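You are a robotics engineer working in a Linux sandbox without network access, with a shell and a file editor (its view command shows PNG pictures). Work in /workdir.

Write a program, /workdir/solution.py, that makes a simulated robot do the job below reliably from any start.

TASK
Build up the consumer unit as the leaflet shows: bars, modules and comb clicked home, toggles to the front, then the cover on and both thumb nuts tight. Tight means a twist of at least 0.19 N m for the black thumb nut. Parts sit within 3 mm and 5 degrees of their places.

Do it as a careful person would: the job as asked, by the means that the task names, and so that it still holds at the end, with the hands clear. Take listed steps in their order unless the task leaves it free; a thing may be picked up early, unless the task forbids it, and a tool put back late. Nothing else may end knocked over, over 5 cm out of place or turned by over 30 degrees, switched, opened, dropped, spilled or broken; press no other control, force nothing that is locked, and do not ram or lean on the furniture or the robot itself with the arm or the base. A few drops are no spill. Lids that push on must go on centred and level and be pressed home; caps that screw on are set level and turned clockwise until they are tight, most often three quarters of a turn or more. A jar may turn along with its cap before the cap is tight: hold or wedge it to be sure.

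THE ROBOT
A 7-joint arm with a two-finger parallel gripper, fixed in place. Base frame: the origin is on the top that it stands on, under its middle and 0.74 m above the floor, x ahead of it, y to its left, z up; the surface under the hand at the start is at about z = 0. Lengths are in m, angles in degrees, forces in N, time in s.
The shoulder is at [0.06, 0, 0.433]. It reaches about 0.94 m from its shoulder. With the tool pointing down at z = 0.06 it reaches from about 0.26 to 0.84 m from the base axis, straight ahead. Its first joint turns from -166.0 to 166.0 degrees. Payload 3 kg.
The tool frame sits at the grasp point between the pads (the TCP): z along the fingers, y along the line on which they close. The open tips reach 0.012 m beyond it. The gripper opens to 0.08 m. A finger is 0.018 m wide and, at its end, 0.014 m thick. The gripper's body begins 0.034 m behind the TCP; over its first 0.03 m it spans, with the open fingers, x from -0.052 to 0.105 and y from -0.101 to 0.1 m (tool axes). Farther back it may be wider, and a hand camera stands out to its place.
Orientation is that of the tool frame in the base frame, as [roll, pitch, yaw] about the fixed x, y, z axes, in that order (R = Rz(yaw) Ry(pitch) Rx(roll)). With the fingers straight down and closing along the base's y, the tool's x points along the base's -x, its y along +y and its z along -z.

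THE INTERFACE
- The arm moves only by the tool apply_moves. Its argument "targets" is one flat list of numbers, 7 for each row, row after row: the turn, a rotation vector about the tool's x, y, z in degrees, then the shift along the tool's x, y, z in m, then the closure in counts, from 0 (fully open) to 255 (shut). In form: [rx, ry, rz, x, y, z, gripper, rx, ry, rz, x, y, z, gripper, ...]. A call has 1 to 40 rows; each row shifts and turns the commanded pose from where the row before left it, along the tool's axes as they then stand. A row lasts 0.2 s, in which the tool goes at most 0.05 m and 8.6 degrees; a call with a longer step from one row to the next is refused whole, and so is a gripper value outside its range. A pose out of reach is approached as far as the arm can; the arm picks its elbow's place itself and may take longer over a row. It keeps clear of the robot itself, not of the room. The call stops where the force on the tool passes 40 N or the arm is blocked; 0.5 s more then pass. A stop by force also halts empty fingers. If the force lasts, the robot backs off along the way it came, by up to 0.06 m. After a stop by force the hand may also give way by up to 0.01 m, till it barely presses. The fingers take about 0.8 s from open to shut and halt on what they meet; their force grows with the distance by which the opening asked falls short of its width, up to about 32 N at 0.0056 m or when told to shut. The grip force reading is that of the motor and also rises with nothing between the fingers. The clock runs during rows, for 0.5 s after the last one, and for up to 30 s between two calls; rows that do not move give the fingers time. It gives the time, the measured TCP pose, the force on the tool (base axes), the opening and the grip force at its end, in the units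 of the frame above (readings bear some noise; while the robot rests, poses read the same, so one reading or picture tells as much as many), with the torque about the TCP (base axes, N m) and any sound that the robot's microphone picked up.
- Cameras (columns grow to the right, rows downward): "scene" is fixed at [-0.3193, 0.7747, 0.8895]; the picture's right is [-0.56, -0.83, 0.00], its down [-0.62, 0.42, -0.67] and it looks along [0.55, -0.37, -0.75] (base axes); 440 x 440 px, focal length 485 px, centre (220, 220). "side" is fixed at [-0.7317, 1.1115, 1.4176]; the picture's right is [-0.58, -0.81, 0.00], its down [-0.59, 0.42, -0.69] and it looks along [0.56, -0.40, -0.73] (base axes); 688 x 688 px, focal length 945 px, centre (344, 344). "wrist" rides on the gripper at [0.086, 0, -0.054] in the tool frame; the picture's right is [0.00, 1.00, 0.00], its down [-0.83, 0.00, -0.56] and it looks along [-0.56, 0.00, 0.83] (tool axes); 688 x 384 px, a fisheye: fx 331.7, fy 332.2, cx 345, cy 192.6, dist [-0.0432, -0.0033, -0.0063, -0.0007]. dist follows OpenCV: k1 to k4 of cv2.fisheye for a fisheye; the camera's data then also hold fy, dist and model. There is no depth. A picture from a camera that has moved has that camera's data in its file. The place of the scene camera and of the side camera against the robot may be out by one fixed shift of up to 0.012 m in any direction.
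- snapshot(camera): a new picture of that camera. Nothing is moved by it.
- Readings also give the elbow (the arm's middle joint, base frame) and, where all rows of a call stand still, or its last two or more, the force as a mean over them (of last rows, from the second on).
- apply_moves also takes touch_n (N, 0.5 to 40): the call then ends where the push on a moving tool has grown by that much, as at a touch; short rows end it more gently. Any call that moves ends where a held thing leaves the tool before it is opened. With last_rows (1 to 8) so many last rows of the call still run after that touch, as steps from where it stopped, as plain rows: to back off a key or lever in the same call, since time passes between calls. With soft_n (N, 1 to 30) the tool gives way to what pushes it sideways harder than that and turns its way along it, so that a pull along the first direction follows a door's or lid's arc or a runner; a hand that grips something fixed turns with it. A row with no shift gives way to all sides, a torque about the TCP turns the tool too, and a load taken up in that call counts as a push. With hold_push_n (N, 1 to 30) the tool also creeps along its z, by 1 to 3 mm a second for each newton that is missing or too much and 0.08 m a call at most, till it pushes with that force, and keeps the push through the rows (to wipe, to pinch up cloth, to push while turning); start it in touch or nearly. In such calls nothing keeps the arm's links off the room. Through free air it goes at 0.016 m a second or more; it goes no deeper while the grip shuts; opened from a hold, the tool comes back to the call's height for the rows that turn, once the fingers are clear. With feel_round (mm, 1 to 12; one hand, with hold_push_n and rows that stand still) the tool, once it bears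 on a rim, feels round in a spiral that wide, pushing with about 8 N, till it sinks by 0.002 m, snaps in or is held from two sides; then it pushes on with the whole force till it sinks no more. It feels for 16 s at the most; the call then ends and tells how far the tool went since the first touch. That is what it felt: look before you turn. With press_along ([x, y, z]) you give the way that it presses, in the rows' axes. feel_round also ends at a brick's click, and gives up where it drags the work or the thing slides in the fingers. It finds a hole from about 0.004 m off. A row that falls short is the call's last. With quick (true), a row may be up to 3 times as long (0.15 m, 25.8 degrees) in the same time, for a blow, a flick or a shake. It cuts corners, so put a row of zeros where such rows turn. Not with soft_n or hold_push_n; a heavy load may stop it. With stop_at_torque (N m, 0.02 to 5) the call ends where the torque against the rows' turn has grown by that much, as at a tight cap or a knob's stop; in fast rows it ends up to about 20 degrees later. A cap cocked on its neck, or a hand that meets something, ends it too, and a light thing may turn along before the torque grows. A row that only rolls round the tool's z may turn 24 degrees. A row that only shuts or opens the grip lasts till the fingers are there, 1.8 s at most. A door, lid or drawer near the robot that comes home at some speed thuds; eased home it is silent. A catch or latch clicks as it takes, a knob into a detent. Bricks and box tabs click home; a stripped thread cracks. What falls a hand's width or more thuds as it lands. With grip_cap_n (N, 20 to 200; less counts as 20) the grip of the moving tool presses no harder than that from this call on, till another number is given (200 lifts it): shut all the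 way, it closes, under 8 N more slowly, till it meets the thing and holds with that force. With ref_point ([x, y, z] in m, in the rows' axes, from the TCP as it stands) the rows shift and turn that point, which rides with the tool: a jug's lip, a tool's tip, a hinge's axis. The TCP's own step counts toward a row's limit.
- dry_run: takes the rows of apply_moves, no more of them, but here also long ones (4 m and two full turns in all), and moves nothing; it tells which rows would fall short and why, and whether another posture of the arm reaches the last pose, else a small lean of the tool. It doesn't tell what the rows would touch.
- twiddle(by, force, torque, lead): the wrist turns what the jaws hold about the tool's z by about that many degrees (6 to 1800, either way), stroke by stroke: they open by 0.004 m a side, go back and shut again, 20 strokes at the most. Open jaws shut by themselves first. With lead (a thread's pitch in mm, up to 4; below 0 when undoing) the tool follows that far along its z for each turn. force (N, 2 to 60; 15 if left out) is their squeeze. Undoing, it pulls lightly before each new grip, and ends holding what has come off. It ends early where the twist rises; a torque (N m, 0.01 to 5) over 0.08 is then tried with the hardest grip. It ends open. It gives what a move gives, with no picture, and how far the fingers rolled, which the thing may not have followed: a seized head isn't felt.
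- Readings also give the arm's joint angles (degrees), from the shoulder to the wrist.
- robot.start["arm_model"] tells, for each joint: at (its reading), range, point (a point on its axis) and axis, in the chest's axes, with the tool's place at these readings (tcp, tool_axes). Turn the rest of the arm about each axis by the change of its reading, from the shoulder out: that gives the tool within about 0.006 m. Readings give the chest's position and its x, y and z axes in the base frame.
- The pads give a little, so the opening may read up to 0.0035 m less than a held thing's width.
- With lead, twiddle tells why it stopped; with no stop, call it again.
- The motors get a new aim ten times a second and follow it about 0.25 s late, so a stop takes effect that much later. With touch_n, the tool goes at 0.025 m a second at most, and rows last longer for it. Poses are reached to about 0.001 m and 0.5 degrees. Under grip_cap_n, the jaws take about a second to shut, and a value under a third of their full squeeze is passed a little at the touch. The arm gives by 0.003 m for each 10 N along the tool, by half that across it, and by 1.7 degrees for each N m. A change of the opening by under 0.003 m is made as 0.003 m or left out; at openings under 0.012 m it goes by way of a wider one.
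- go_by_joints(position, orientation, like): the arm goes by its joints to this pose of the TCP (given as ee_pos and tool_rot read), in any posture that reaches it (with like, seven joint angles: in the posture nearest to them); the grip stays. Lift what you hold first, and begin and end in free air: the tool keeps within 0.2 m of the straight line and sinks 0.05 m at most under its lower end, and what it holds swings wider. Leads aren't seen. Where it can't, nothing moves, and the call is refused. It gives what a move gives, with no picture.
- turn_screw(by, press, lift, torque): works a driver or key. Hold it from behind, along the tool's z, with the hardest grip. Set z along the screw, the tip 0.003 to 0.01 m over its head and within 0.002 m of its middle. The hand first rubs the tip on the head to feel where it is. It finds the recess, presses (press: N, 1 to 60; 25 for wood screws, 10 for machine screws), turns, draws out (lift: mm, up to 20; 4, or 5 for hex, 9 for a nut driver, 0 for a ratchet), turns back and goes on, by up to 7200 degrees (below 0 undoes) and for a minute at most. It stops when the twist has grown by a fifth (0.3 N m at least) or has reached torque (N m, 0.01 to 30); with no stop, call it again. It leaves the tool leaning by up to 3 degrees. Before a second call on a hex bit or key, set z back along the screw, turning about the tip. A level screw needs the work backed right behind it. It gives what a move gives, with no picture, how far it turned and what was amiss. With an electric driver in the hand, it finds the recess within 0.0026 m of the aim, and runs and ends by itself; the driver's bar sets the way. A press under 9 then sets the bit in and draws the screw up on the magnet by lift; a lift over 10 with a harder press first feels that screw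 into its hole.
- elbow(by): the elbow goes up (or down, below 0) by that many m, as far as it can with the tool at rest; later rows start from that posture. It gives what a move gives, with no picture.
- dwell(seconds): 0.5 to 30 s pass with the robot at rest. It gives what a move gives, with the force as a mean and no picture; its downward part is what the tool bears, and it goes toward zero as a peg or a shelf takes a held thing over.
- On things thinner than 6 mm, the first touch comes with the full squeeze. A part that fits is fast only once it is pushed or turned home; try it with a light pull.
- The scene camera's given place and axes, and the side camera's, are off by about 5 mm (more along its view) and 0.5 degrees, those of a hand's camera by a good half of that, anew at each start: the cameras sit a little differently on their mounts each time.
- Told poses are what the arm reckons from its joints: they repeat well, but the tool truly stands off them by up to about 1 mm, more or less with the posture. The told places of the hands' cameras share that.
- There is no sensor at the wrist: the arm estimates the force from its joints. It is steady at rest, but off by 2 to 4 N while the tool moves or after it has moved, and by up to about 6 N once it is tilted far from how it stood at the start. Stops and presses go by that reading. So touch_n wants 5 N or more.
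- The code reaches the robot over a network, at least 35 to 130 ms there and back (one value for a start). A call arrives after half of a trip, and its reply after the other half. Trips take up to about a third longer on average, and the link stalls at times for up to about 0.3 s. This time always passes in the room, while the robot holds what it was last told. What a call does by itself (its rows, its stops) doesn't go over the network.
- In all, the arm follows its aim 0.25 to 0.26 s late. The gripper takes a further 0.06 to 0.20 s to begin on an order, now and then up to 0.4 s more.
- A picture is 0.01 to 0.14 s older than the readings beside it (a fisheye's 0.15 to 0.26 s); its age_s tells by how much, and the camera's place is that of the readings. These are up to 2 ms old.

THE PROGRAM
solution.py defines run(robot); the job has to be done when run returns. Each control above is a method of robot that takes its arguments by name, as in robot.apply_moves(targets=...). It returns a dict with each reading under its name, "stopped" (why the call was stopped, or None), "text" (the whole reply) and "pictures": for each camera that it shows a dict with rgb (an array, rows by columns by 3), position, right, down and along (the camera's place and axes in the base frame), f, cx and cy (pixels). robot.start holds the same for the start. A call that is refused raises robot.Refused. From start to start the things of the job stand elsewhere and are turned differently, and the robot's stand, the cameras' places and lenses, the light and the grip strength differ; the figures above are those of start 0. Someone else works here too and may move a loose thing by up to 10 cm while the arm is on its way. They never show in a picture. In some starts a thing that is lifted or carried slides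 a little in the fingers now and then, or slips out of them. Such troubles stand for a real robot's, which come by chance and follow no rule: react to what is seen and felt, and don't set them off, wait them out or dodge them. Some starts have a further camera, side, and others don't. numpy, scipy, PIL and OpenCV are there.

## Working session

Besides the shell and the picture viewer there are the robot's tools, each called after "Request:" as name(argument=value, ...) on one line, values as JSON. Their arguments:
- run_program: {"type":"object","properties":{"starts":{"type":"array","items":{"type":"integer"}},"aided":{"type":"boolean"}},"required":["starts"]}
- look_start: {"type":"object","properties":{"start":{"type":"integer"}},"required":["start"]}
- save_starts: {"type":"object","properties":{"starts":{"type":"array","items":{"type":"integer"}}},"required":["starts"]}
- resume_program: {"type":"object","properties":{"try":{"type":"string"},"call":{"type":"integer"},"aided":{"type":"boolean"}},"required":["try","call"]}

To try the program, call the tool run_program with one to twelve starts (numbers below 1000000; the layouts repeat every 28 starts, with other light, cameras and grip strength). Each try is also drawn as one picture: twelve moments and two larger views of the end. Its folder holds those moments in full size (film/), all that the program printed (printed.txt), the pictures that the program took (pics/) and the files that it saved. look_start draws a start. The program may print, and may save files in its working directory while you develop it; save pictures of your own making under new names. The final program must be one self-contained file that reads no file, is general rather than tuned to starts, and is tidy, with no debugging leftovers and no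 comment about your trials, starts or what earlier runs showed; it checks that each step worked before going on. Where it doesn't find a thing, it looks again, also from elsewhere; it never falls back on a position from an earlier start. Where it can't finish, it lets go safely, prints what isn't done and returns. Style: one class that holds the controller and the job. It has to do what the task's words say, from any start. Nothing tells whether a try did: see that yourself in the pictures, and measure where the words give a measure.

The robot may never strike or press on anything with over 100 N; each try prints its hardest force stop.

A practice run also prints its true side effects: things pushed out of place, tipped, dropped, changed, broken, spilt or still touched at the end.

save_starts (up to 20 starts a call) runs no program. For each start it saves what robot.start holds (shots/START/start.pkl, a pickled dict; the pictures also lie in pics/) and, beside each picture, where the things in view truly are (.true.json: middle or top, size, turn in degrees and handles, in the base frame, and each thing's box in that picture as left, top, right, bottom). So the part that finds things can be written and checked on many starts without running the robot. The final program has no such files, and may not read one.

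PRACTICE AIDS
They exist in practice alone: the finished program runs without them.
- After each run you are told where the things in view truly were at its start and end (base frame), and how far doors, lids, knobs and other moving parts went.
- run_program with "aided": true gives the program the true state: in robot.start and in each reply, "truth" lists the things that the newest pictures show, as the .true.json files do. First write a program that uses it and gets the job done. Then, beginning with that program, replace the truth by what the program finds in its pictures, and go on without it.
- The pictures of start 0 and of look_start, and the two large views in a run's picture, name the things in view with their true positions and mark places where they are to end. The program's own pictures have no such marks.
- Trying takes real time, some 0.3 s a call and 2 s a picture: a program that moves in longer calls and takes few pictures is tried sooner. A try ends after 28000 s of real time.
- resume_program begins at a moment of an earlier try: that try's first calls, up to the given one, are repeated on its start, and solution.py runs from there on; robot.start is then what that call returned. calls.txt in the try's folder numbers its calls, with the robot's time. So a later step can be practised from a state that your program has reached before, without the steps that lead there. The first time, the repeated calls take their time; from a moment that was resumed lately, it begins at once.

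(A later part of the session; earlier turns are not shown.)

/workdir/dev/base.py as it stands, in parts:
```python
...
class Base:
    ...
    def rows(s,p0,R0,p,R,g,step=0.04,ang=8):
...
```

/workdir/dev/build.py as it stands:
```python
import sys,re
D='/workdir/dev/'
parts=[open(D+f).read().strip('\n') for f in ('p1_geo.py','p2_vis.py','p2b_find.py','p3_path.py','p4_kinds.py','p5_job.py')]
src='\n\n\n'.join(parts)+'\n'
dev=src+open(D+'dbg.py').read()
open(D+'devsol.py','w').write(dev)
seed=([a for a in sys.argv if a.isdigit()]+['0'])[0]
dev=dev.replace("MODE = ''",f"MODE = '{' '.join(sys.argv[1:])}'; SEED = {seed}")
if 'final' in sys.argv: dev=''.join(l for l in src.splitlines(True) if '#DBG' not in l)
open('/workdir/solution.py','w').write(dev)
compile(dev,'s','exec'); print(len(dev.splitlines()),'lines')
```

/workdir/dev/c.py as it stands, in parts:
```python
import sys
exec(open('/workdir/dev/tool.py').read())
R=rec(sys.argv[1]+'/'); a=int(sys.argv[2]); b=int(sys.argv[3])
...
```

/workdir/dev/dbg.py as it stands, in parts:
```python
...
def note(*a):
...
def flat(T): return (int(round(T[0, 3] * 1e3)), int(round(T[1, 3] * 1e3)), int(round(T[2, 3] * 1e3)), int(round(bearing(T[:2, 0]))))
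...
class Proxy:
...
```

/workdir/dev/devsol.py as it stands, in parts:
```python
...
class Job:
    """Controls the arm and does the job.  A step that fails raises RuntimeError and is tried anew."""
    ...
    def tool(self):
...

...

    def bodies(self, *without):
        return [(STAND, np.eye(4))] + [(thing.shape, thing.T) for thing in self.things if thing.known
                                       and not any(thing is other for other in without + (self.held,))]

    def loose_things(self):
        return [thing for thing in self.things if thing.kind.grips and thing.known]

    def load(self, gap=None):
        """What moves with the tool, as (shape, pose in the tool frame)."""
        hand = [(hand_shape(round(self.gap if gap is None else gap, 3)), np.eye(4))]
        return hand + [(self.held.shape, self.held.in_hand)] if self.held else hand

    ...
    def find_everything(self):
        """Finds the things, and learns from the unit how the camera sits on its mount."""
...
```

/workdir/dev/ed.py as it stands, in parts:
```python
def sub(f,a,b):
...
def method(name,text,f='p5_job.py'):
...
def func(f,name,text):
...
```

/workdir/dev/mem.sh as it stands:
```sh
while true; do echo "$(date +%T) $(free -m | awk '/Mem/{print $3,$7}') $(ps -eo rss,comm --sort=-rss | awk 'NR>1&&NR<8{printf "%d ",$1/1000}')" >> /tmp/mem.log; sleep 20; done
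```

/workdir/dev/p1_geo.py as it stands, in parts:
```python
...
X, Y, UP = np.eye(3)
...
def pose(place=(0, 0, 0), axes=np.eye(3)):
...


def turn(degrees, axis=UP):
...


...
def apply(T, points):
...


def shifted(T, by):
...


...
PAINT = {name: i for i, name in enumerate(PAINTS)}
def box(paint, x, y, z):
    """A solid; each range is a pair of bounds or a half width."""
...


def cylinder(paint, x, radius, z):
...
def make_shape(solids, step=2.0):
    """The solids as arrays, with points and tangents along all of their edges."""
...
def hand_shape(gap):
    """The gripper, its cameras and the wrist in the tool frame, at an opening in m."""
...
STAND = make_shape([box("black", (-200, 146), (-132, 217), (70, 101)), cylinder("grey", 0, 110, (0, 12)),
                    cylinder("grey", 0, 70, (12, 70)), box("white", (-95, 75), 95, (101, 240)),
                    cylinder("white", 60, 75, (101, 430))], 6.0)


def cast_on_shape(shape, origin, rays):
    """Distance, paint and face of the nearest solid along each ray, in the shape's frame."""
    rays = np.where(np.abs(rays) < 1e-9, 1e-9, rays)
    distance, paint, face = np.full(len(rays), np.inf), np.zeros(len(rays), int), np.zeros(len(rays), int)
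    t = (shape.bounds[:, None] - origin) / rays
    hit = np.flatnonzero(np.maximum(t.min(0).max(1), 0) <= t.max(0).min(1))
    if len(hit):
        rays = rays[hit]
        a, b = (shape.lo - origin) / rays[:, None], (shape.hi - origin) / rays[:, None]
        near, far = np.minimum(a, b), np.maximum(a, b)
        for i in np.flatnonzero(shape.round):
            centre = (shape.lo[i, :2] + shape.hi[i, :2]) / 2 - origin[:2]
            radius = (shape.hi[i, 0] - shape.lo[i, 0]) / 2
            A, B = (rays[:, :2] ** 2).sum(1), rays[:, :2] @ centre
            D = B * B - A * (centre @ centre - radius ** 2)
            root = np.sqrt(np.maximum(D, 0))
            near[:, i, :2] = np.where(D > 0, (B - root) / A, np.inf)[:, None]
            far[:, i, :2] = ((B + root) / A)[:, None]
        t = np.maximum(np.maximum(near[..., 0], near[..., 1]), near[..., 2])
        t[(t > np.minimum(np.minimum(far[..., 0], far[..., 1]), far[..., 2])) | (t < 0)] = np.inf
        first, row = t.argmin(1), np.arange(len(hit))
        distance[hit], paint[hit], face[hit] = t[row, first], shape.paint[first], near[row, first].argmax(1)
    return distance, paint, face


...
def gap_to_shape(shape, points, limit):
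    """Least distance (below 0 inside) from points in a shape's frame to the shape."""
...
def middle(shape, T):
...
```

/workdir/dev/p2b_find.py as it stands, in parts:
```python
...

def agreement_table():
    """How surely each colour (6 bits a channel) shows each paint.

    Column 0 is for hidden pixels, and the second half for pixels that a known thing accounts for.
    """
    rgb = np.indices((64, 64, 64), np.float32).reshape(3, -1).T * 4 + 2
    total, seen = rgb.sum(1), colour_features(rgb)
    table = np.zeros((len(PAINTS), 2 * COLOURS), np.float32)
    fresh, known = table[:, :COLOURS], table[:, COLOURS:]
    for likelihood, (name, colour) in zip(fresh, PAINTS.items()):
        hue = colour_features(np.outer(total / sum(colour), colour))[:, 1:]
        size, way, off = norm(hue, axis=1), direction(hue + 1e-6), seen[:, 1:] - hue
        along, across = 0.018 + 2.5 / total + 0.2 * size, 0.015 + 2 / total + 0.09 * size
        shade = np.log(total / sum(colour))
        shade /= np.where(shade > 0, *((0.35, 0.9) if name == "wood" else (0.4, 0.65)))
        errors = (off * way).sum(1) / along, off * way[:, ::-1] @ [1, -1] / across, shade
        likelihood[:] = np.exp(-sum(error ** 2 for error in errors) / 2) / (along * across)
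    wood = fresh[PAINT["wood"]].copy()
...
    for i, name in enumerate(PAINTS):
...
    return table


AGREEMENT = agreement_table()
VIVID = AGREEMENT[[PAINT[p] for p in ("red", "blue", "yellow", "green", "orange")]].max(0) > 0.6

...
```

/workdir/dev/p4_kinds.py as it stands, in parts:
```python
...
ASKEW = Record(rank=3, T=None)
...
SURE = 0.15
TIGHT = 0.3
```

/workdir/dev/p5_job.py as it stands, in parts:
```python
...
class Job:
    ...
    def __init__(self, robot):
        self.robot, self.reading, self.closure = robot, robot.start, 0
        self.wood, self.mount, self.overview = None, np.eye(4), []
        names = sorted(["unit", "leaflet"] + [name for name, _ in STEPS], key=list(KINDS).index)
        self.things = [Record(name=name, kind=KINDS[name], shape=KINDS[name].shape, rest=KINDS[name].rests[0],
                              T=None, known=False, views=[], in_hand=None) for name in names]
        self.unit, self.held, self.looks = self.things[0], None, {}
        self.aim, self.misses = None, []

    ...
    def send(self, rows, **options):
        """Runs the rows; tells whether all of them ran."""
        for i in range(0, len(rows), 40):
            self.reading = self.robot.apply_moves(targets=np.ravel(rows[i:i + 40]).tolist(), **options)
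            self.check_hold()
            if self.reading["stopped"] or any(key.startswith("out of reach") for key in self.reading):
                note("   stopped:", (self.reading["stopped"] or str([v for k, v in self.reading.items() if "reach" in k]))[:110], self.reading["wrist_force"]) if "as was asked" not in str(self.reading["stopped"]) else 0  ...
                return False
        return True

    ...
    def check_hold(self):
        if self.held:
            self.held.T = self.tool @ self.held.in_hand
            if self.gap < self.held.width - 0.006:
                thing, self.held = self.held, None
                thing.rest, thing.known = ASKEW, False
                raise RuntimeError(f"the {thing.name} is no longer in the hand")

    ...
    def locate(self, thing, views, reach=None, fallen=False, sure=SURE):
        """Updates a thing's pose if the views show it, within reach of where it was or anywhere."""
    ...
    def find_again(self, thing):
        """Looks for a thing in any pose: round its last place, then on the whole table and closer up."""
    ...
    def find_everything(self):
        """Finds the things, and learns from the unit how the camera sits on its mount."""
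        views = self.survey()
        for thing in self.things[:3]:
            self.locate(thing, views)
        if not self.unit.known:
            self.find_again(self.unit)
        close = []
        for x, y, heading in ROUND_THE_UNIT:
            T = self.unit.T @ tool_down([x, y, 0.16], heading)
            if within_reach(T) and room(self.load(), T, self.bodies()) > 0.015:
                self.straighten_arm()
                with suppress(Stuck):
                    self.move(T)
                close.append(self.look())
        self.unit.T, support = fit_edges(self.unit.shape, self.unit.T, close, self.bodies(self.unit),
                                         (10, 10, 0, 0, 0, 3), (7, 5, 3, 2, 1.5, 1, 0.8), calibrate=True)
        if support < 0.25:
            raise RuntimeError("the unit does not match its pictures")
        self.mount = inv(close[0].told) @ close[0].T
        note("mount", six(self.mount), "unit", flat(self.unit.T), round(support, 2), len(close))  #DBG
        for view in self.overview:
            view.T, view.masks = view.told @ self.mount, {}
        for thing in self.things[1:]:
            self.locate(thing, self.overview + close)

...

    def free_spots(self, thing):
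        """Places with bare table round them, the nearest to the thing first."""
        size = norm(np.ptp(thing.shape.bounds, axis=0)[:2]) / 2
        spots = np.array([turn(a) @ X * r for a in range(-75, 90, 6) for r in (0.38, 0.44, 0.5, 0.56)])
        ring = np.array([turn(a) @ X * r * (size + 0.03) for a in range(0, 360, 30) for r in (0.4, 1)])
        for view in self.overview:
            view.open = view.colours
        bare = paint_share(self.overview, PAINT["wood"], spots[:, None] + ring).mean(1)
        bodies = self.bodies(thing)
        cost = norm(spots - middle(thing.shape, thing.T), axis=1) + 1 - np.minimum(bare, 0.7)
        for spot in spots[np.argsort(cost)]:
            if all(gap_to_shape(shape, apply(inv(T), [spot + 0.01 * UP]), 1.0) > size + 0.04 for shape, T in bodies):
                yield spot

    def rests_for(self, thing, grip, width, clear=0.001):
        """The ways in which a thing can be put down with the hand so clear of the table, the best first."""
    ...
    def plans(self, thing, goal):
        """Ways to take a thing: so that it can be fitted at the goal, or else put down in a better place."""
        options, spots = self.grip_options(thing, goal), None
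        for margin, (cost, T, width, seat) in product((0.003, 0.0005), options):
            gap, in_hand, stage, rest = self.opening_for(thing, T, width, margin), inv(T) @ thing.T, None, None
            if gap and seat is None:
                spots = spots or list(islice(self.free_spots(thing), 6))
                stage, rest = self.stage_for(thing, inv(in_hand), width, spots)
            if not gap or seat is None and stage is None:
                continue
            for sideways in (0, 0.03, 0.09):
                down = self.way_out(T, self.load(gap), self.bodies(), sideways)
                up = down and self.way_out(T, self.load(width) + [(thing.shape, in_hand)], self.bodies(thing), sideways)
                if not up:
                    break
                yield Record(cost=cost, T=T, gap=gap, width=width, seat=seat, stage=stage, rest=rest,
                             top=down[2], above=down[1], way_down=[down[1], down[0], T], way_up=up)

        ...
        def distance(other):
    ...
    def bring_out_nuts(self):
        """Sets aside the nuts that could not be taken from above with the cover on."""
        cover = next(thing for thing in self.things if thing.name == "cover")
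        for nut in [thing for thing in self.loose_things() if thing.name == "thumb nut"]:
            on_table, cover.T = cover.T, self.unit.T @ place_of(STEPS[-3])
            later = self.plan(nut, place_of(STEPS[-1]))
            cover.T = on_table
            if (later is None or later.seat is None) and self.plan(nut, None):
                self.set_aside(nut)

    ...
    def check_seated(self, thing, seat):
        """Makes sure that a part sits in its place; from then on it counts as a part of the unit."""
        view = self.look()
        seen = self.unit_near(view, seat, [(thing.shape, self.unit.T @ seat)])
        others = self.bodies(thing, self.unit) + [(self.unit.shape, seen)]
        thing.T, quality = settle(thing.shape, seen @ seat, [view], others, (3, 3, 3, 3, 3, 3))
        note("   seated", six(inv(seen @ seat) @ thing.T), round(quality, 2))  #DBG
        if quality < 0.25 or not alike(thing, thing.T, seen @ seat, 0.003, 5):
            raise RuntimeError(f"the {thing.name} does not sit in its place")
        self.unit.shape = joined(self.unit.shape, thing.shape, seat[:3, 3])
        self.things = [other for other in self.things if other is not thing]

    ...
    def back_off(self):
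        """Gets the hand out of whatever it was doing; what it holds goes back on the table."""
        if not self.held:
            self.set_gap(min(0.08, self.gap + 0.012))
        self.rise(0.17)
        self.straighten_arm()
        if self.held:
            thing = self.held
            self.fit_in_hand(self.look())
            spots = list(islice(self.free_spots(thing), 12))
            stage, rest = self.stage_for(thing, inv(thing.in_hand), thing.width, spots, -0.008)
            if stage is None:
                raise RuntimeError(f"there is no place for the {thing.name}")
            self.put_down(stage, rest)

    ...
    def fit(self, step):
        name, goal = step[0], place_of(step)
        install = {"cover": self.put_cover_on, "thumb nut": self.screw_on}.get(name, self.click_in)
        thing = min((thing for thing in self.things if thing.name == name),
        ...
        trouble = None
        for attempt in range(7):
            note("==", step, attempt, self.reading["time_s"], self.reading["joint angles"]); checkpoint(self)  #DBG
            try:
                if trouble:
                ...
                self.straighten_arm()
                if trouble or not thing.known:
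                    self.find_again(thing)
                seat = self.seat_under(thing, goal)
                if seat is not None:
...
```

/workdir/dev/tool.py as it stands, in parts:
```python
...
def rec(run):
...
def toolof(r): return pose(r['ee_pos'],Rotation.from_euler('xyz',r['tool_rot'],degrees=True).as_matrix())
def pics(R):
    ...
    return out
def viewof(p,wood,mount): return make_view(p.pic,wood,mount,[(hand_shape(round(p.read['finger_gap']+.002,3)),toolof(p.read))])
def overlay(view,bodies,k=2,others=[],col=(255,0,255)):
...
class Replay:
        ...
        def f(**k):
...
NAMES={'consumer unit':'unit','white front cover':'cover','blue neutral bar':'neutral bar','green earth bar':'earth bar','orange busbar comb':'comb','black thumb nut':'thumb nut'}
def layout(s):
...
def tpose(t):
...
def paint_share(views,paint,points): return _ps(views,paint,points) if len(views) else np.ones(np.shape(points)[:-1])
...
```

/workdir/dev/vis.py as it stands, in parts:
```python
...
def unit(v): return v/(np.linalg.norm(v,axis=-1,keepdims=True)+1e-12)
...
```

View /workdir/v/m.png

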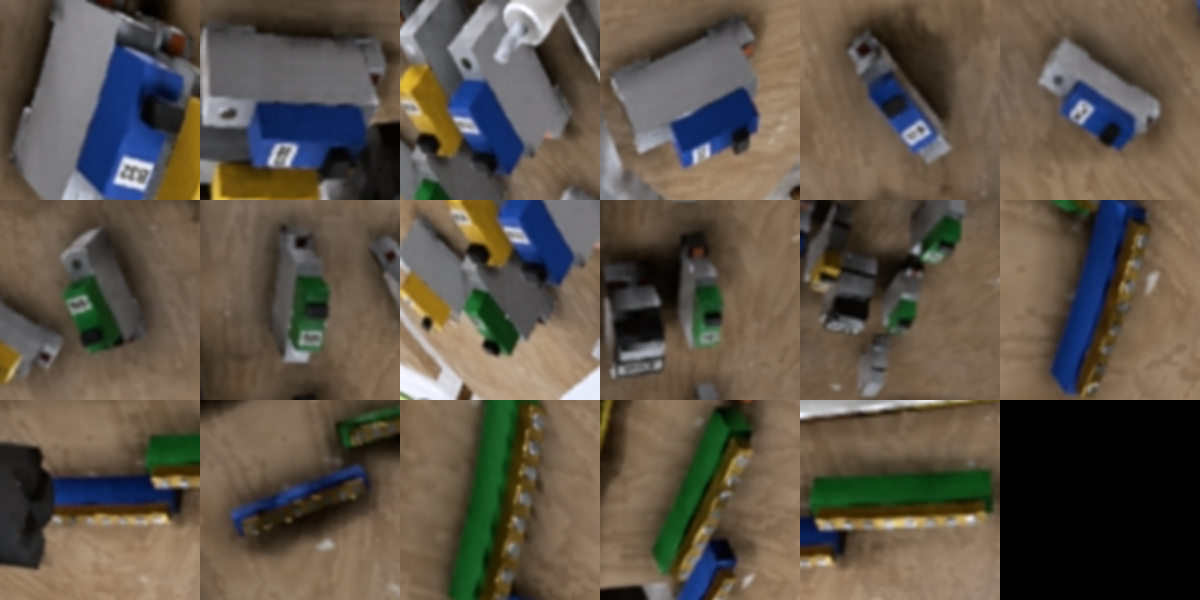

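```bash
cd /workdir && cat > /tmp/e.py <<'E'
exec(open('/workdir/dev/ed.py').read())
sub('p2b_find.py','''        fresh[i] /= fresh[i] + (like_wood if name == "wood" else wood) + 8
        fresh[i, 0] = 0
        known[i] = 1 if name == "wood" else 0.3 * fresh[i]
    return table''','''        fresh[i] /= fresh[i] + (like_wood if name == "wood" else wood) + 8
    fresh[PAINT["brass"]] = np.maximum(0.9 * any_of(fresh, "brass", "yellow", "label"),
                                       0.4 * any_of(fresh, "wood", "board", "grey", "black"))
    fresh[:, 0] = 0
    known[:] = 0.3 * fresh
    known[PAINT["wood"]] = 1
    return table''')
sub('p2b_find.py','''    like_wood = fresh[[PAINT[name] for name in ("grey", "black", "yellow", "orange")]].max(0)
''','''    like_wood = any_of(fresh, "grey", "black", "yellow", "orange")
''')
sub('p2b_find.py','def agreement_table():','''def any_of(table, *paints):
    return table[[PAINT[name] for name in paints]].max(0)


def agreement_table():''')
sub('p2b_find.py','AGREEMENT[[PAINT[p] for p in ("red", "blue", "yellow", "green", "orange")]].max(0) > 0.6','any_of(AGREEMENT, "red", "blue", "yellow", "green", "orange") > 0.6')
sub('p1_geo.py','''cylinder("white", 60, 75, (101, 430))], 6.0)
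''','''cylinder("white", 60, 75, (101, 430))], 6.0)
LEAFLET_FOOT = make_shape([box("white", 210, (0, 191), (-2, 1)), box("white", 130, (120, 186), (0, 20))], 6.0)
''')
method('bodies','''
    def bodies(self, *without):
        """What stands on the table, as (shape, pose); the robot's own stand comes first."""
        bodies = [(STAND, np.eye(4))]
        for thing in self.things:
            if thing.known and not any(thing is other for other in without + (self.held,)):
                bodies.append((thing.shape, thing.T))
                if thing.name == "leaflet":
                    bodies.append((LEAFLET_FOOT, thing.T @ pose(axes=turn(30, X))))
        return bodies
''')
E
python3 /tmp/e.py; python3 dev/build.py; cat > dev/fe.py <<'E'
# offline find_everything on recorded runs
exec(open('/workdir/dev/tool.py').read())
import tracemalloc
for run_ in sys.argv[1:]:
    R=rec(run_); P=pics(R); job=Job(Proxy(Replay(R))); it=iter(P)
    def photograph():
        p=next(it); job.reading=p.read; return p.pic,[(hand_shape(round(p.read['finger_gap']+.002,3)),toolof(p.read))]
    job.photograph=photograph; job.move=lambda T:None; job.straighten_arm=lambda:None
    os.environ['ECHO']=''; _n=note; L=[]; note=lambda *a:L.append(a)
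    job.find_everything()
    print('##',run_,resource.getrusage(0).ru_maxrss//1000,'MB')
    truth=layout(int(run_.split('start')[1].strip('/'))%28)
    out=[]
    for a in L:
        if a[0]!='  search': continue
        c=[t for t in truth if NAMES.get(t['name'],t['name'])==a[1]]
        d=lambda f:min([norm(tpose(t)[:2,3]*1e3-f[1][:2]) for t in c] or [norm(np.subtract(f[1][:2],flat(job.things[2].T)[:2]))])
        out.append(f"{a[1][:6]} "+'/'.join(f"{f[0]}"+('' if d(f)<8 else f'({d(f):.0f})') for f in a[2] if f is a[2][0] or d(f)>60 and a[1]!='leaflet'))
    print('; '.join(out))
E
python3 dev/fe.py 028_start41 028_start29 028_start28
```

```text
1663 lines
## 028_start41 500 MB
unit 0.52; cover 0.71; leafle 0.42(65); cover 0.74; leafle 0.52; main i 0.55; blue b 0.61; blue b 0.48; yellow 0.4; yellow 0.33; green  0.6; green  0.48; trip m 0.7; blank  0.53; neutra 0.37; earth  0.47; comb 0.59; thumb  0.56; thumb  0.55
## 028_start29 507 MB
unit 0.46; cover 0.58/0.27(74); leafle 0.57; cover 0.81; leafle 0.63; main i 0.51; blue b 0.6; blue b 0.55; yellow 0.47; yellow 0.37; green  0.51; green  0.42; trip m 0.62/0.19(186); blank  0.57; neutra 0.44; earth  0.46; comb 0.54; thumb  0.49; thumb  0.5
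## 028_start28 515 MB
unit 0.45; cover 0.65/0.19(113); leafle 0.27(708); cover 0.75/0.15(647); leafle 0.56; main i 0.55; blue b 0.57; blue b 0.55; yellow 0.52; yellow 0.3; green  0.58; green  0.39; trip m 0.71; blank  0.67; neutra 0.49; earth  0.49; comb 0.59; thumb  0.55; thumb  0.51
```

```bash
cd /workdir && cat > /tmp/e.py <<'E'
exec(open('/workdir/dev/ed.py').read())
func('p1_geo.py','cast_on_shape','''
def cast_on_shape(shape, origin, all_rays):
    """Distance, paint and face of the nearest solid along each ray, in the shape's frame."""
    all_rays = np.where(np.abs(all_rays) < 1e-9, 1e-9, all_rays)
    distance, (paint, face) = np.full(len(all_rays), np.inf), np.zeros((2, len(all_rays)), int)
    t = (shape.bounds[:, None] - origin) / all_rays
    hits = np.flatnonzero(np.maximum(t.min(0).max(1), 0) <= t.max(0).min(1))
    for hit in pieces(hits, 1000):
        rays = all_rays[hit]
        a, b = (shape.lo - origin) / rays[:, None], (shape.hi - origin) / rays[:, None]
        near, far = np.minimum(a, b), np.maximum(a, b)
        for i in np.flatnonzero(shape.round):
            centre = (shape.lo[i, :2] + shape.hi[i, :2]) / 2 - origin[:2]
            radius = (shape.hi[i, 0] - shape.lo[i, 0]) / 2
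            A, B = (rays[:, :2] ** 2).sum(1), rays[:, :2] @ centre
            D = B * B - A * (centre @ centre - radius ** 2)
            root = np.sqrt(np.maximum(D, 0))
            near[:, i, :2] = np.where(D > 0, (B - root) / A, np.inf)[:, None]
            far[:, i, :2] = ((B + root) / A)[:, None]
        t = np.maximum(np.maximum(near[..., 0], near[..., 1]), near[..., 2])
        t[(t > np.minimum(np.minimum(far[..., 0], far[..., 1]), far[..., 2])) | (t < 0)] = np.inf
        first, row = t.argmin(1), np.arange(len(hit))
        distance[hit], paint[hit], face[hit] = t[row, first], shape.paint[first], near[row, first].argmax(1)
    return distance, paint, face
''')
sub('p1_geo.py','def cast_on_shape(','''def pieces(sequence, size):
    return [sequence[i:i + size] for i in range(0, len(sequence), size)]


def cast_on_shape(''')
sub('p5_job.py','''        for i in range(0, len(rows), 40):
            self.reading = self.robot.apply_moves(targets=np.ravel(rows[i:i + 40]).tolist(), **options)''','''        for piece in pieces(rows, 40):
            self.reading = self.robot.apply_moves(targets=np.ravel(piece).tolist(), **options)''')
sub('p5_job.py','''        for thing in self.things[:3]:
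            self.locate(thing, views)
        if not self.unit.known:
            self.find_again(self.unit)
''','''        if not self.locate(self.unit, views):
            self.find_again(self.unit)
        self.locate(self.cover, views)
        self.leaflet.T = self.unit.T @ shifted(self.leaflet.rest.T, 0.25 * Y)
        self.locate(self.leaflet, views, 0.25)
''')
sub('p5_job.py','''        self.unit, self.held, self.looks = self.things[0], None, {}
        self.aim, self.misses = None, []''','''        self.unit, self.cover, self.leaflet = self.things[:3]
        self.held, self.looks, self.aim, self.misses = None, {}, None, []''')
sub('p5_job.py','''        cover = next(thing for thing in self.things if thing.name == "cover")
''','''        cover = self.cover
''')
method('free_spots','''
    def free_spots(self, thing):
        """Places with bare table round them; the roomy ones near the thing come first."""
        size = norm(np.ptp(thing.shape.bounds, axis=0)[:2]) / 2
        spots = np.array([turn(a) @ X * r for a in range(-75, 90, 6) for r in (0.38, 0.44, 0.5, 0.56, 0.62)])
        ring = np.array([turn(a) @ X * r * (size + 0.03) for a in range(0, 360, 30) for r in (0.4, 1)])
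        for view in self.overview:
            view.open = view.colours
        bare = paint_share(self.overview, PAINT["wood"], spots[:, None] + ring).mean(1)
        free = np.array([min(gap_to_shape(shape, apply(inv(T), [spot + 0.01 * UP]), 1.0)
                             for shape, T in self.bodies(thing)) for spot in spots]) - size
        cost = norm(spots - middle(thing.shape, thing.T), axis=1) - np.minimum(bare, 0.7)
        cost -= 4 * np.minimum(free, 0.13 if thing.rest.rank else 0.07)
        return [spots[i] for i in np.argsort(cost) if free[i] > 0.04]
''')
sub('p5_job.py','list(islice(self.free_spots(thing), 6))','self.free_spots(thing)[:6]')
sub('p5_job.py','list(islice(self.free_spots(thing), 12))','self.free_spots(thing)[:12]')
sub('p5_job.py','[view], others, (3, 3, 3, 3, 3, 3))','[view], others, (2, 2, 2, 2, 2, 2))')
sub('p5_job.py','seen @ seat, 0.003, 5)','seen @ seat, 0.004, 5)')
sub('p5_job.py','for attempt in range(7):\n            note("=="','for attempt in range(ATTEMPTS):\n            note("=="')
sub('p5_job.py','''                if trouble or not thing.known:
                    self.find_again(thing)
''','''                if self.lost and self.lost is not thing:
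                    with suppress(RuntimeError):
                        self.find_again(self.lost)
                self.lost = None
                if trouble or not thing.known:
                    self.find_again(thing)
''')
sub('p5_job.py','''                thing, self.held = self.held, None
                thing.rest, thing.known = ASKEW, False
                raise RuntimeError(f"the {thing.name} is no longer in the hand")''','''                self.lost, self.held = self.held, None
                self.lost.rest, self.lost.known = ASKEW, False
                raise RuntimeError(f"the {self.lost.name} is no longer in the hand")''')
sub('p5_job.py','self.held, self.looks, self.aim, self.misses = None, {}, None, []','self.held, self.lost, self.aim, self.misses, self.looks = None, None, None, [], {}')
sub('p4_kinds.py','TIGHT = 0.3','TIGHT = 0.3\nATTEMPTS = 12')
E
python3 /tmp/e.py; python3 dev/build.py chaos 1; python3 dev/fe.py 028_start28; pgrep -f mem.sh
```

```text
1673 lines
## 028_start28 361 MB
unit 0.45; cover 0.65/0.19(113); leafle 0.47; cover 0.75/0.13(85); leafle 0.56; main i 0.55; blue b 0.57; blue b 0.55; yellow 0.52; yellow 0.3; green  0.58; green  0.39; trip m 0.71; blank  0.67; neutra 0.49; earth  0.49; comb 0.59; thumb  0.55; thumb  0.51
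```

Request:
run_program(starts=[45,48,49,50,51], aided=true)

```text
start 45: the program ran to its end; ended at 504 s after 217 calls; force stops 0; side effects: none; picture: runs/029_start45/film.png
truly, at the start (base frame, m): consumer unit middle [0.294, -0.378, 0.045], turned 176.0 degrees; white front cover middle [-0.103, -0.316, 0.031], turned -89.0 degrees; main isolator middle [0.542, -0.35, 0.037], turned -179.0 degrees; trip module middle [0.607, -0.401, 0.037], turned -179.0 degrees; blue breaker middle [0.525, -0.222, 0.037], turned 165.0 degrees; blue breaker middle [0.575, -0.125, 0.037], turned 145.0 degrees; yellow breaker middle [0.58, -0.226, 0.037], turned -173.0 degrees; green breaker middle [0.647, -0.223, 0.037], turned -164.0 degrees; yellow breaker middle [0.729, -0.152, 0.037], turned 171.0 degrees; green breaker middle [0.66, -0.36, 0.037], turned -168.0 degrees; blank module middle [0.767, -0.363, 0.033], turned -176.0 degrees; blue neutral bar middle [0.349, -0.118, 0.013], turned -166.0 degrees; green earth bar middle [0.278, -0.231, 0.013], turned -171.0 degrees; orange busbar comb middle [0.207, -0.182, 0.02], turned -177.0 degrees; black thumb nut middle [0.021, -0.291, 0.008], turned -155.0 degrees; black thumb nut middle [0.038, -0.238, 0.008], turned -170.0 degrees
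truly, at the end (base frame, m): consumer unit middle [0.294, -0.378, 0.045], turned 176.0 degrees; white front cover middle [-0.103, -0.316, 0.031], turned -89.0 degrees; main isolator middle [0.542, -0.35, 0.037], turned -179.0 degrees; trip module middle [0.607, -0.401, 0.037], turned -179.0 degrees; blue breaker middle [0.525, -0.222, 0.037], turned 165.0 degrees; blue breaker middle [0.575, -0.125, 0.037], turned 145.0 degrees; yellow breaker middle [0.58, -0.226, 0.037], turned -173.0 degrees; green breaker middle [0.647, -0.223, 0.037], turned -164.0 degrees; yellow breaker middle [0.729, -0.152, 0.037], turned 171.0 degrees; green breaker middle [0.66, -0.36, 0.037], turned -168.0 degrees; blank module middle [0.767, -0.363, 0.033], turned -176.0 degrees; blue neutral bar middle [0.35, -0.442, 0.043], turned 176.0 degrees; green earth bar middle [0.255, -0.407, 0.027], turned 176.0 degrees; orange busbar comb middle [0.207, -0.182, 0.02], turned -177.0 degrees; black thumb nut middle [0.021, -0.291, 0.008], turned -155.0 degrees; black thumb nut middle [0.038, -0.238, 0.008], turned -170.0 degrees
Setback: the neutral bar is no longer in the hand.
Setback: the earth bar is no longer in the hand.
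Setback: the hand cannot get at the earth bar.
Setback: the hand cannot get at the earth bar.
Setback: the hand cannot get at the earth bar.
Setback: the hand cannot get at the earth bar.
Setback: the hand cannot get at the earth bar.
Setback: the hand cannot get at the earth bar.
Setback: the hand cannot get at the earth bar.
Setback: the hand cannot get at the earth bar.
Setback: the hand cannot get at the earth bar.
Setback: the hand cannot get at the earth bar.
Setback: the hand cannot get at the earth bar.
Stopped: the earth bar could not be fitted. Not fitted: earth bar, main isolator, trip module, blue breaker, blue breaker, yellow breaker, green breaker, yellow breaker, green breaker, blank module, comb, cover, thumb nut, thumb nut.
time 503.6 calls 217 cpu 144 MB 446

start 48: the program ran to its end; ended at 3129 s after 1545 calls; force stops 1, the hardest at 40 N; side effects: cu earth was dropped, not set down; cu yellow1 was dropped, not set down; cu comb was dropped, not set down; cu green0 was dropped, not set down; picture: runs/029_start48/film.png
truly, at the start (base frame, m): consumer unit middle [0.352, 0.282, 0.045], turned -92.0 degrees; white front cover middle [0.415, -0.079, 0.031], turned 8.0 degrees; main isolator middle [0.346, 0.526, 0.037], turned -89.0 degrees; trip module middle [0.406, 0.6, 0.037], turned -78.0 degrees; blue breaker middle [0.198, 0.527, 0.037], turned -79.0 degrees; blue breaker middle [0.218, 0.673, 0.037], turned -88.0 degrees; yellow breaker middle [0.281, 0.58, 0.037], turned -89.0 degrees; green breaker middle [0.121, 0.613, 0.037], turned -52.0 degrees; yellow breaker middle [0.243, 0.757, 0.037], turned -80.0 degrees; green breaker middle [0.305, 0.624, 0.037], turned -76.0 degrees; blank module middle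 [0.446, 0.732, 0.033], turned -118.0 degrees; blue neutral bar middle [0.133, 0.413, 0.013], turned -115.0 degrees; green earth bar middle [0.135, 0.283, 0.013], turned -91.0 degrees; orange busbar comb middle [0.175, 0.216, 0.02], turned -91.0 degrees; black thumb nut middle [0.287, 0.06, 0.008], turned -86.0 degrees; black thumb nut middle [0.389, 0.063, 0.008], turned -92.0 degrees
truly, at the end (base frame, m): consumer unit middle [0.351, 0.282, 0.045], turned -92.0 degrees; white front cover middle [0.352, 0.282, 0.062], turned 88.0 degrees; main isolator middle [0.354, 0.372, 0.062], turned -92.0 degrees; trip module middle [0.353, 0.332, 0.062], turned -91.0 degrees; blue breaker middle [0.352, 0.302, 0.062], turned -92.0 degrees; blue breaker middle [0.352, 0.282, 0.062], turned -92.0 degrees; yellow breaker middle [0.351, 0.262, 0.062], turned -92.0 degrees; green breaker middle [0.351, 0.242, 0.062], turned -92.0 degrees; yellow breaker middle [0.35, 0.222, 0.062], turned -92.0 degrees; green breaker middle [0.349, 0.202, 0.062], turned -92.0 degrees; blank module middle [0.349, 0.182, 0.058], turned -92.0 degrees; blue neutral bar middle [0.413, 0.34, 0.043], turned -92.0 degrees; green earth bar middle [0.409, 0.22, 0.043], turned 89.0 degrees; orange busbar comb middle [0.304, 0.263, 0.05], turned -92.0 degrees; black thumb nut middle [0.371, -0.175, 0.012], turned -178.0 degrees; black thumb nut middle [0.491, 0.226, 0.008], turned -138.0 degrees
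Setback: the earth bar is no longer in the hand.
Setback: no grip suits the earth bar.
Setback: the earth bar is no longer in the hand.
Setback: no grip suits the earth bar.
Setback: the earth bar is no longer in the hand.
Setback: the earth bar is no longer in the hand.
Setback: the blue breaker is no longer in the hand.
Setback: the hand stopped 15 mm and 0 degrees short.
Setback: the hand stopped 16 mm and 0 degrees short.
Setback: the blue breaker is no longer in the hand.
Setback: the yellow breaker is no longer in the hand.
Setback: the green breaker is no longer in the hand.
Setback: the yellow breaker is no longer in the hand.
Setback: the hand cannot get at the yellow breaker.
Setback: the green breaker is no longer in the hand.
Setback: the yellow breaker is no longer in the hand.
Setback: the blank module is no longer in the hand.
Setback: the blank module is no longer in the hand.
Setback: the hand stopped 15 mm and 0 degrees short.
Setback: the comb is no longer in the hand.
Setback: the thumb nut is no longer in the hand.
Setback: the thumb nut is no longer in the hand.
Setback: the thumb nut is no longer in the hand.
Setback: the cover is no longer in the hand.
Setback: the hand cannot get at the thumb nut.
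Setback: the hand cannot get at the thumb nut.
Setback: the hand cannot get at the thumb nut.
Setback: the hand cannot get at the thumb nut.
Setback: the hand cannot get at the thumb nut.
Setback: the hand cannot get at the thumb nut.
Setback: the hand cannot get at the thumb nut.
Setback: the hand cannot get at the thumb nut.
Setback: the hand cannot get at the thumb nut.
Setback: the hand cannot get at the thumb nut.
Setback: the hand cannot get at the thumb nut.
Setback: the hand cannot get at the thumb nut.
Stopped: the thumb nut could not be fitted. Not fitted: thumb nut, thumb nut.
time 3129.2 calls 1545 cpu 661 MB 503

start 49: the program ran to its end; ended at 1267 s after 663 calls; force stops 0; side effects: cu neutral on the floor; picture: runs/029_start49/film.png
truly, at the start (base frame, m): consumer unit middle [0.472, -0.042, 0.045], turned -137.0 degrees; white front cover middle [0.195, -0.283, 0.031], turned -44.0 degrees; main isolator middle [0.652, 0.098, 0.037], turned -140.0 degrees; trip module middle [0.679, 0.189, 0.037], turned -122.0 degrees; blue breaker middle [0.552, 0.19, 0.037], turned -135.0 degrees; blue breaker middle [0.667, 0.298, 0.037], turned -129.0 degrees; yellow breaker middle [0.576, 0.239, 0.037], turned -133.0 degrees; green breaker middle [0.575, 0.311, 0.037], turned -121.0 degrees; yellow breaker middle [0.791, 0.304, 0.037], turned -117.0 degrees; green breaker middle [0.793, 0.148, 0.037], turned -122.0 degrees; blank module middle [0.768, 0.246, 0.033], turned -147.0 degrees; blue neutral bar middle [0.326, 0.184, 0.013], turned -128.0 degrees; green earth bar middle [0.416, 0.146, 0.013], turned -141.0 degrees; orange busbar comb middle [0.209, 0.015, 0.02], turned -111.0 degrees; black thumb nut middle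 [0.182, -0.103, 0.008], turned -115.0 degrees; black thumb nut middle [0.31, -0.207, 0.008], turned -104.0 degrees
truly, at the end (base frame, m): consumer unit middle [0.472, -0.042, 0.045], turned -137.0 degrees; white front cover middle [0.195, -0.283, 0.031], turned -44.0 degrees; main isolator middle [0.652, 0.098, 0.037], turned -140.0 degrees; trip module middle [0.679, 0.189, 0.037], turned -122.0 degrees; blue breaker middle [0.552, 0.19, 0.037], turned -135.0 degrees; blue breaker middle [0.667, 0.298, 0.037], turned -129.0 degrees; yellow breaker middle [0.576, 0.239, 0.037], turned -133.0 degrees; green breaker middle [0.575, 0.311, 0.037], turned -121.0 degrees; yellow breaker middle [0.791, 0.304, 0.037], turned -117.0 degrees; green breaker middle [0.793, 0.148, 0.037], turned -122.0 degrees; blank module middle [0.768, 0.246, 0.033], turned -147.0 degrees; blue neutral bar middle [0.007, 0.922, -0.721], turned -12.0 degrees; green earth bar middle [0.416, 0.146, 0.013], turned -141.0 degrees; orange busbar comb middle [0.209, 0.015, 0.02], turned -111.0 degrees; black thumb nut middle [0.182, -0.103, 0.008], turned -115.0 degrees; black thumb nut middle [0.31, -0.207, 0.008], turned -104.0 degrees
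Setback: the neutral bar is no longer in the hand.
Setback: the fingers closed to 0 mm on the neutral bar.
Setback: no grip suits the neutral bar.
Setback: no grip suits the neutral bar.
Setback: no grip suits the neutral bar.
Setback: no grip suits the neutral bar.
Setback: the neutral bar is no longer in the hand.
Setback: no grip suits the neutral bar.
Setback: the neutral bar is no longer in the hand.
Setback: the neutral bar is no longer in the hand.
Setback: the neutral bar is nowhere to be seen.
Setback: the neutral bar is nowhere to be seen.
Stopped: the neutral bar could not be fitted. Not fitted: neutral bar, earth bar, main isolator, trip module, blue breaker, blue breaker, yellow breaker, green breaker, yellow breaker, green breaker, blank module, comb, cover, thumb nut, thumb nut.
time 1266.5 calls 663 cpu 259 MB 513

start 50: the program ran to its end; ended at 1455 s after 853 calls; force stops 0; side effects: cu earth on the floor; picture: runs/029_start50/film.png
truly, at the start (base frame, m): consumer unit middle [0.456, -0.05, 0.045], turned -140.0 degrees; white front cover middle [0.171, -0.263, 0.031], turned -41.0 degrees; main isolator middle [0.66, 0.103, 0.037], turned -152.0 degrees; trip module middle [0.695, 0.186, 0.037], turned -138.0 degrees; blue breaker middle [0.501, 0.246, 0.037], turned -145.0 degrees; blue breaker middle [0.595, 0.366, 0.037], turned -129.0 degrees; yellow breaker middle [0.59, 0.234, 0.037], turned -138.0 degrees; green breaker middle [0.593, 0.306, 0.037], turned -131.0 degrees; yellow breaker middle [0.723, 0.358, 0.037], turned -142.0 degrees; green breaker middle [0.716, 0.238, 0.037], turned -135.0 degrees; blank module middle [0.782, 0.08, 0.033], turned -135.0 degrees; blue neutral bar middle [0.434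, 0.189, 0.013], turned -142.0 degrees; green earth bar middle [0.346, 0.111, 0.013], turned -136.0 degrees; orange busbar comb middle [0.231, -0.021, 0.02], turned -130.0 degrees; black thumb nut middle [0.23, -0.144, 0.008], turned -140.0 degrees; black thumb nut middle [0.324, -0.237, 0.008], turned -125.0 degrees
truly, at the end (base frame, m): consumer unit middle [0.456, -0.05, 0.045], turned -140.0 degrees; white front cover middle [0.171, -0.263, 0.031], turned -41.0 degrees; main isolator middle [0.66, 0.103, 0.037], turned -152.0 degrees; trip module middle [0.695, 0.186, 0.037], turned -138.0 degrees; blue breaker middle [0.501, 0.246, 0.037], turned -145.0 degrees; blue breaker middle [0.595, 0.366, 0.037], turned -129.0 degrees; yellow breaker middle [0.59, 0.234, 0.037], turned -138.0 degrees; green breaker middle [0.593, 0.306, 0.037], turned -131.0 degrees; yellow breaker middle [0.723, 0.358, 0.037], turned -142.0 degrees; green breaker middle [0.716, 0.238, 0.037], turned -135.0 degrees; blank module middle [0.782, 0.08, 0.033], turned -135.0 degrees; blue neutral bar middle [0.54, -0.057, 0.043], turned -139.0 degrees; green earth bar middle [-0.093, 1.2, -0.721], turned -106.0 degrees; orange busbar comb middle [0.231, -0.021, 0.02], turned -130.0 degrees; black thumb nut middle [0.23, -0.144, 0.008], turned -140.0 degrees; black thumb nut middle [0.324, -0.237, 0.008], turned -125.0 degrees
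Setback: the neutral bar is no longer in the hand.
Setback: the earth bar is no longer in the hand.
Setback: the hand stopped 9 mm and 16 degrees short.
Setback: no grip suits the earth bar.
Setback: no grip suits the earth bar.
Setback: no grip suits the earth bar.
Setback: no grip suits the earth bar.
Setback: no grip suits the earth bar.
Setback: no grip suits the earth bar.
Setback: no grip suits the earth bar.
Setback: no grip suits the earth bar.
Setback: the earth bar is no longer in the hand.
Setback: the earth bar is nowhere to be seen.
Stopped: the earth bar could not be fitted. Not fitted: earth bar, main isolator, trip module, blue breaker, blue breaker, yellow breaker, green breaker, yellow breaker, green breaker, blank module, comb, cover, thumb nut, thumb nut.
time 1455.4 calls 853 cpu 280 MB 471

start 51: the program ran to its end; ended at 647 s after 285 calls; force stops 0; side effects: none; picture: runs/029_start51/film.png
truly, at the start (base frame, m): consumer unit middle [0.452, -0.036, 0.045], turned -133.0 degrees; white front cover middle [0.247, -0.366, 0.031], turned -57.0 degrees; main isolator middle [0.653, 0.096, 0.037], turned -130.0 degrees; trip module middle [0.742, 0.135, 0.037], turned -131.0 degrees; blue breaker middle [0.519, 0.209, 0.037], turned -128.0 degrees; blue breaker middle [0.649, 0.32, 0.037], turned -136.0 degrees; yellow breaker middle [0.568, 0.227, 0.037], turned -135.0 degrees; green breaker middle [0.503, 0.303, 0.037], turned -114.0 degrees; yellow breaker middle [0.674, 0.362, 0.037], turned -129.0 degrees; green breaker middle [0.826, 0.149, 0.037], turned -147.0 degrees; blank module middle [0.763, 0.306, 0.033], turned -136.0 degrees; blue neutral bar middle [0.294, 0.136, 0.013], turned -170.0 degrees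; green earth bar middle [0.357, 0.063, 0.013], turned -148.0 degrees; orange busbar comb middle [0.224, -0.049, 0.02], turned -143.0 degrees; black thumb nut middle [0.267, -0.163, 0.008], turned -148.0 degrees; black thumb nut middle [0.352, -0.267, 0.008], turned -128.0 degrees
truly, at the end (base frame, m): consumer unit middle [0.452, -0.036, 0.045], turned -133.0 degrees; white front cover middle [0.247, -0.366, 0.031], turned -57.0 degrees; main isolator middle [0.653, 0.096, 0.037], turned -130.0 degrees; trip module middle [0.742, 0.135, 0.037], turned -131.0 degrees; blue breaker middle [0.519, 0.209, 0.037], turned -128.0 degrees; blue breaker middle [0.649, 0.32, 0.037], turned -136.0 degrees; yellow breaker middle [0.568, 0.227, 0.037], turned -135.0 degrees; green breaker middle [0.503, 0.303, 0.037], turned -114.0 degrees; yellow breaker middle [0.674, 0.362, 0.037], turned -129.0 degrees; green breaker middle [0.826, 0.149, 0.037], turned -147.0 degrees; blank module middle [0.763, 0.306, 0.033], turned -136.0 degrees; blue neutral bar middle [0.537, -0.034, 0.043], turned -134.0 degrees; green earth bar middle [0.517, -0.173, 0.007], turned -136.0 degrees; orange busbar comb middle [0.224, -0.049, 0.02], turned -143.0 degrees; black thumb nut middle [0.267, -0.163, 0.008], turned -148.0 degrees; black thumb nut middle [0.352, -0.267, 0.008], turned -128.0 degrees
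Setback: the fingers closed to 0 mm on the neutral bar.
Setback: the neutral bar is no longer in the hand.
Setback: the neutral bar is no longer in the hand.
Setback: the earth bar is no longer in the hand.
Setback: the earth bar is no longer in the hand.
Setback: the hand cannot get at the earth bar.
Setback: the hand cannot get at the earth bar.
Setback: the hand cannot get at the earth bar.
Setback: the hand cannot get at the earth bar.
Setback: the hand cannot get at the earth bar.
Setback: the hand cannot get at the earth bar.
Setback: the hand cannot get at the earth bar.
Setback: the hand cannot get at the earth bar.
Setback: the hand cannot get at the earth bar.
Setback: the hand cannot get at the earth bar.
Stopped: the earth bar could not be fitted. Not fitted: earth bar, main isolator, trip module, blue breaker, blue breaker, yellow breaker, green breaker, yellow breaker, green breaker, blank module, comb, cover, thumb nut, thumb nut.
time 647.2 calls 285 cpu 171 MB 456
```

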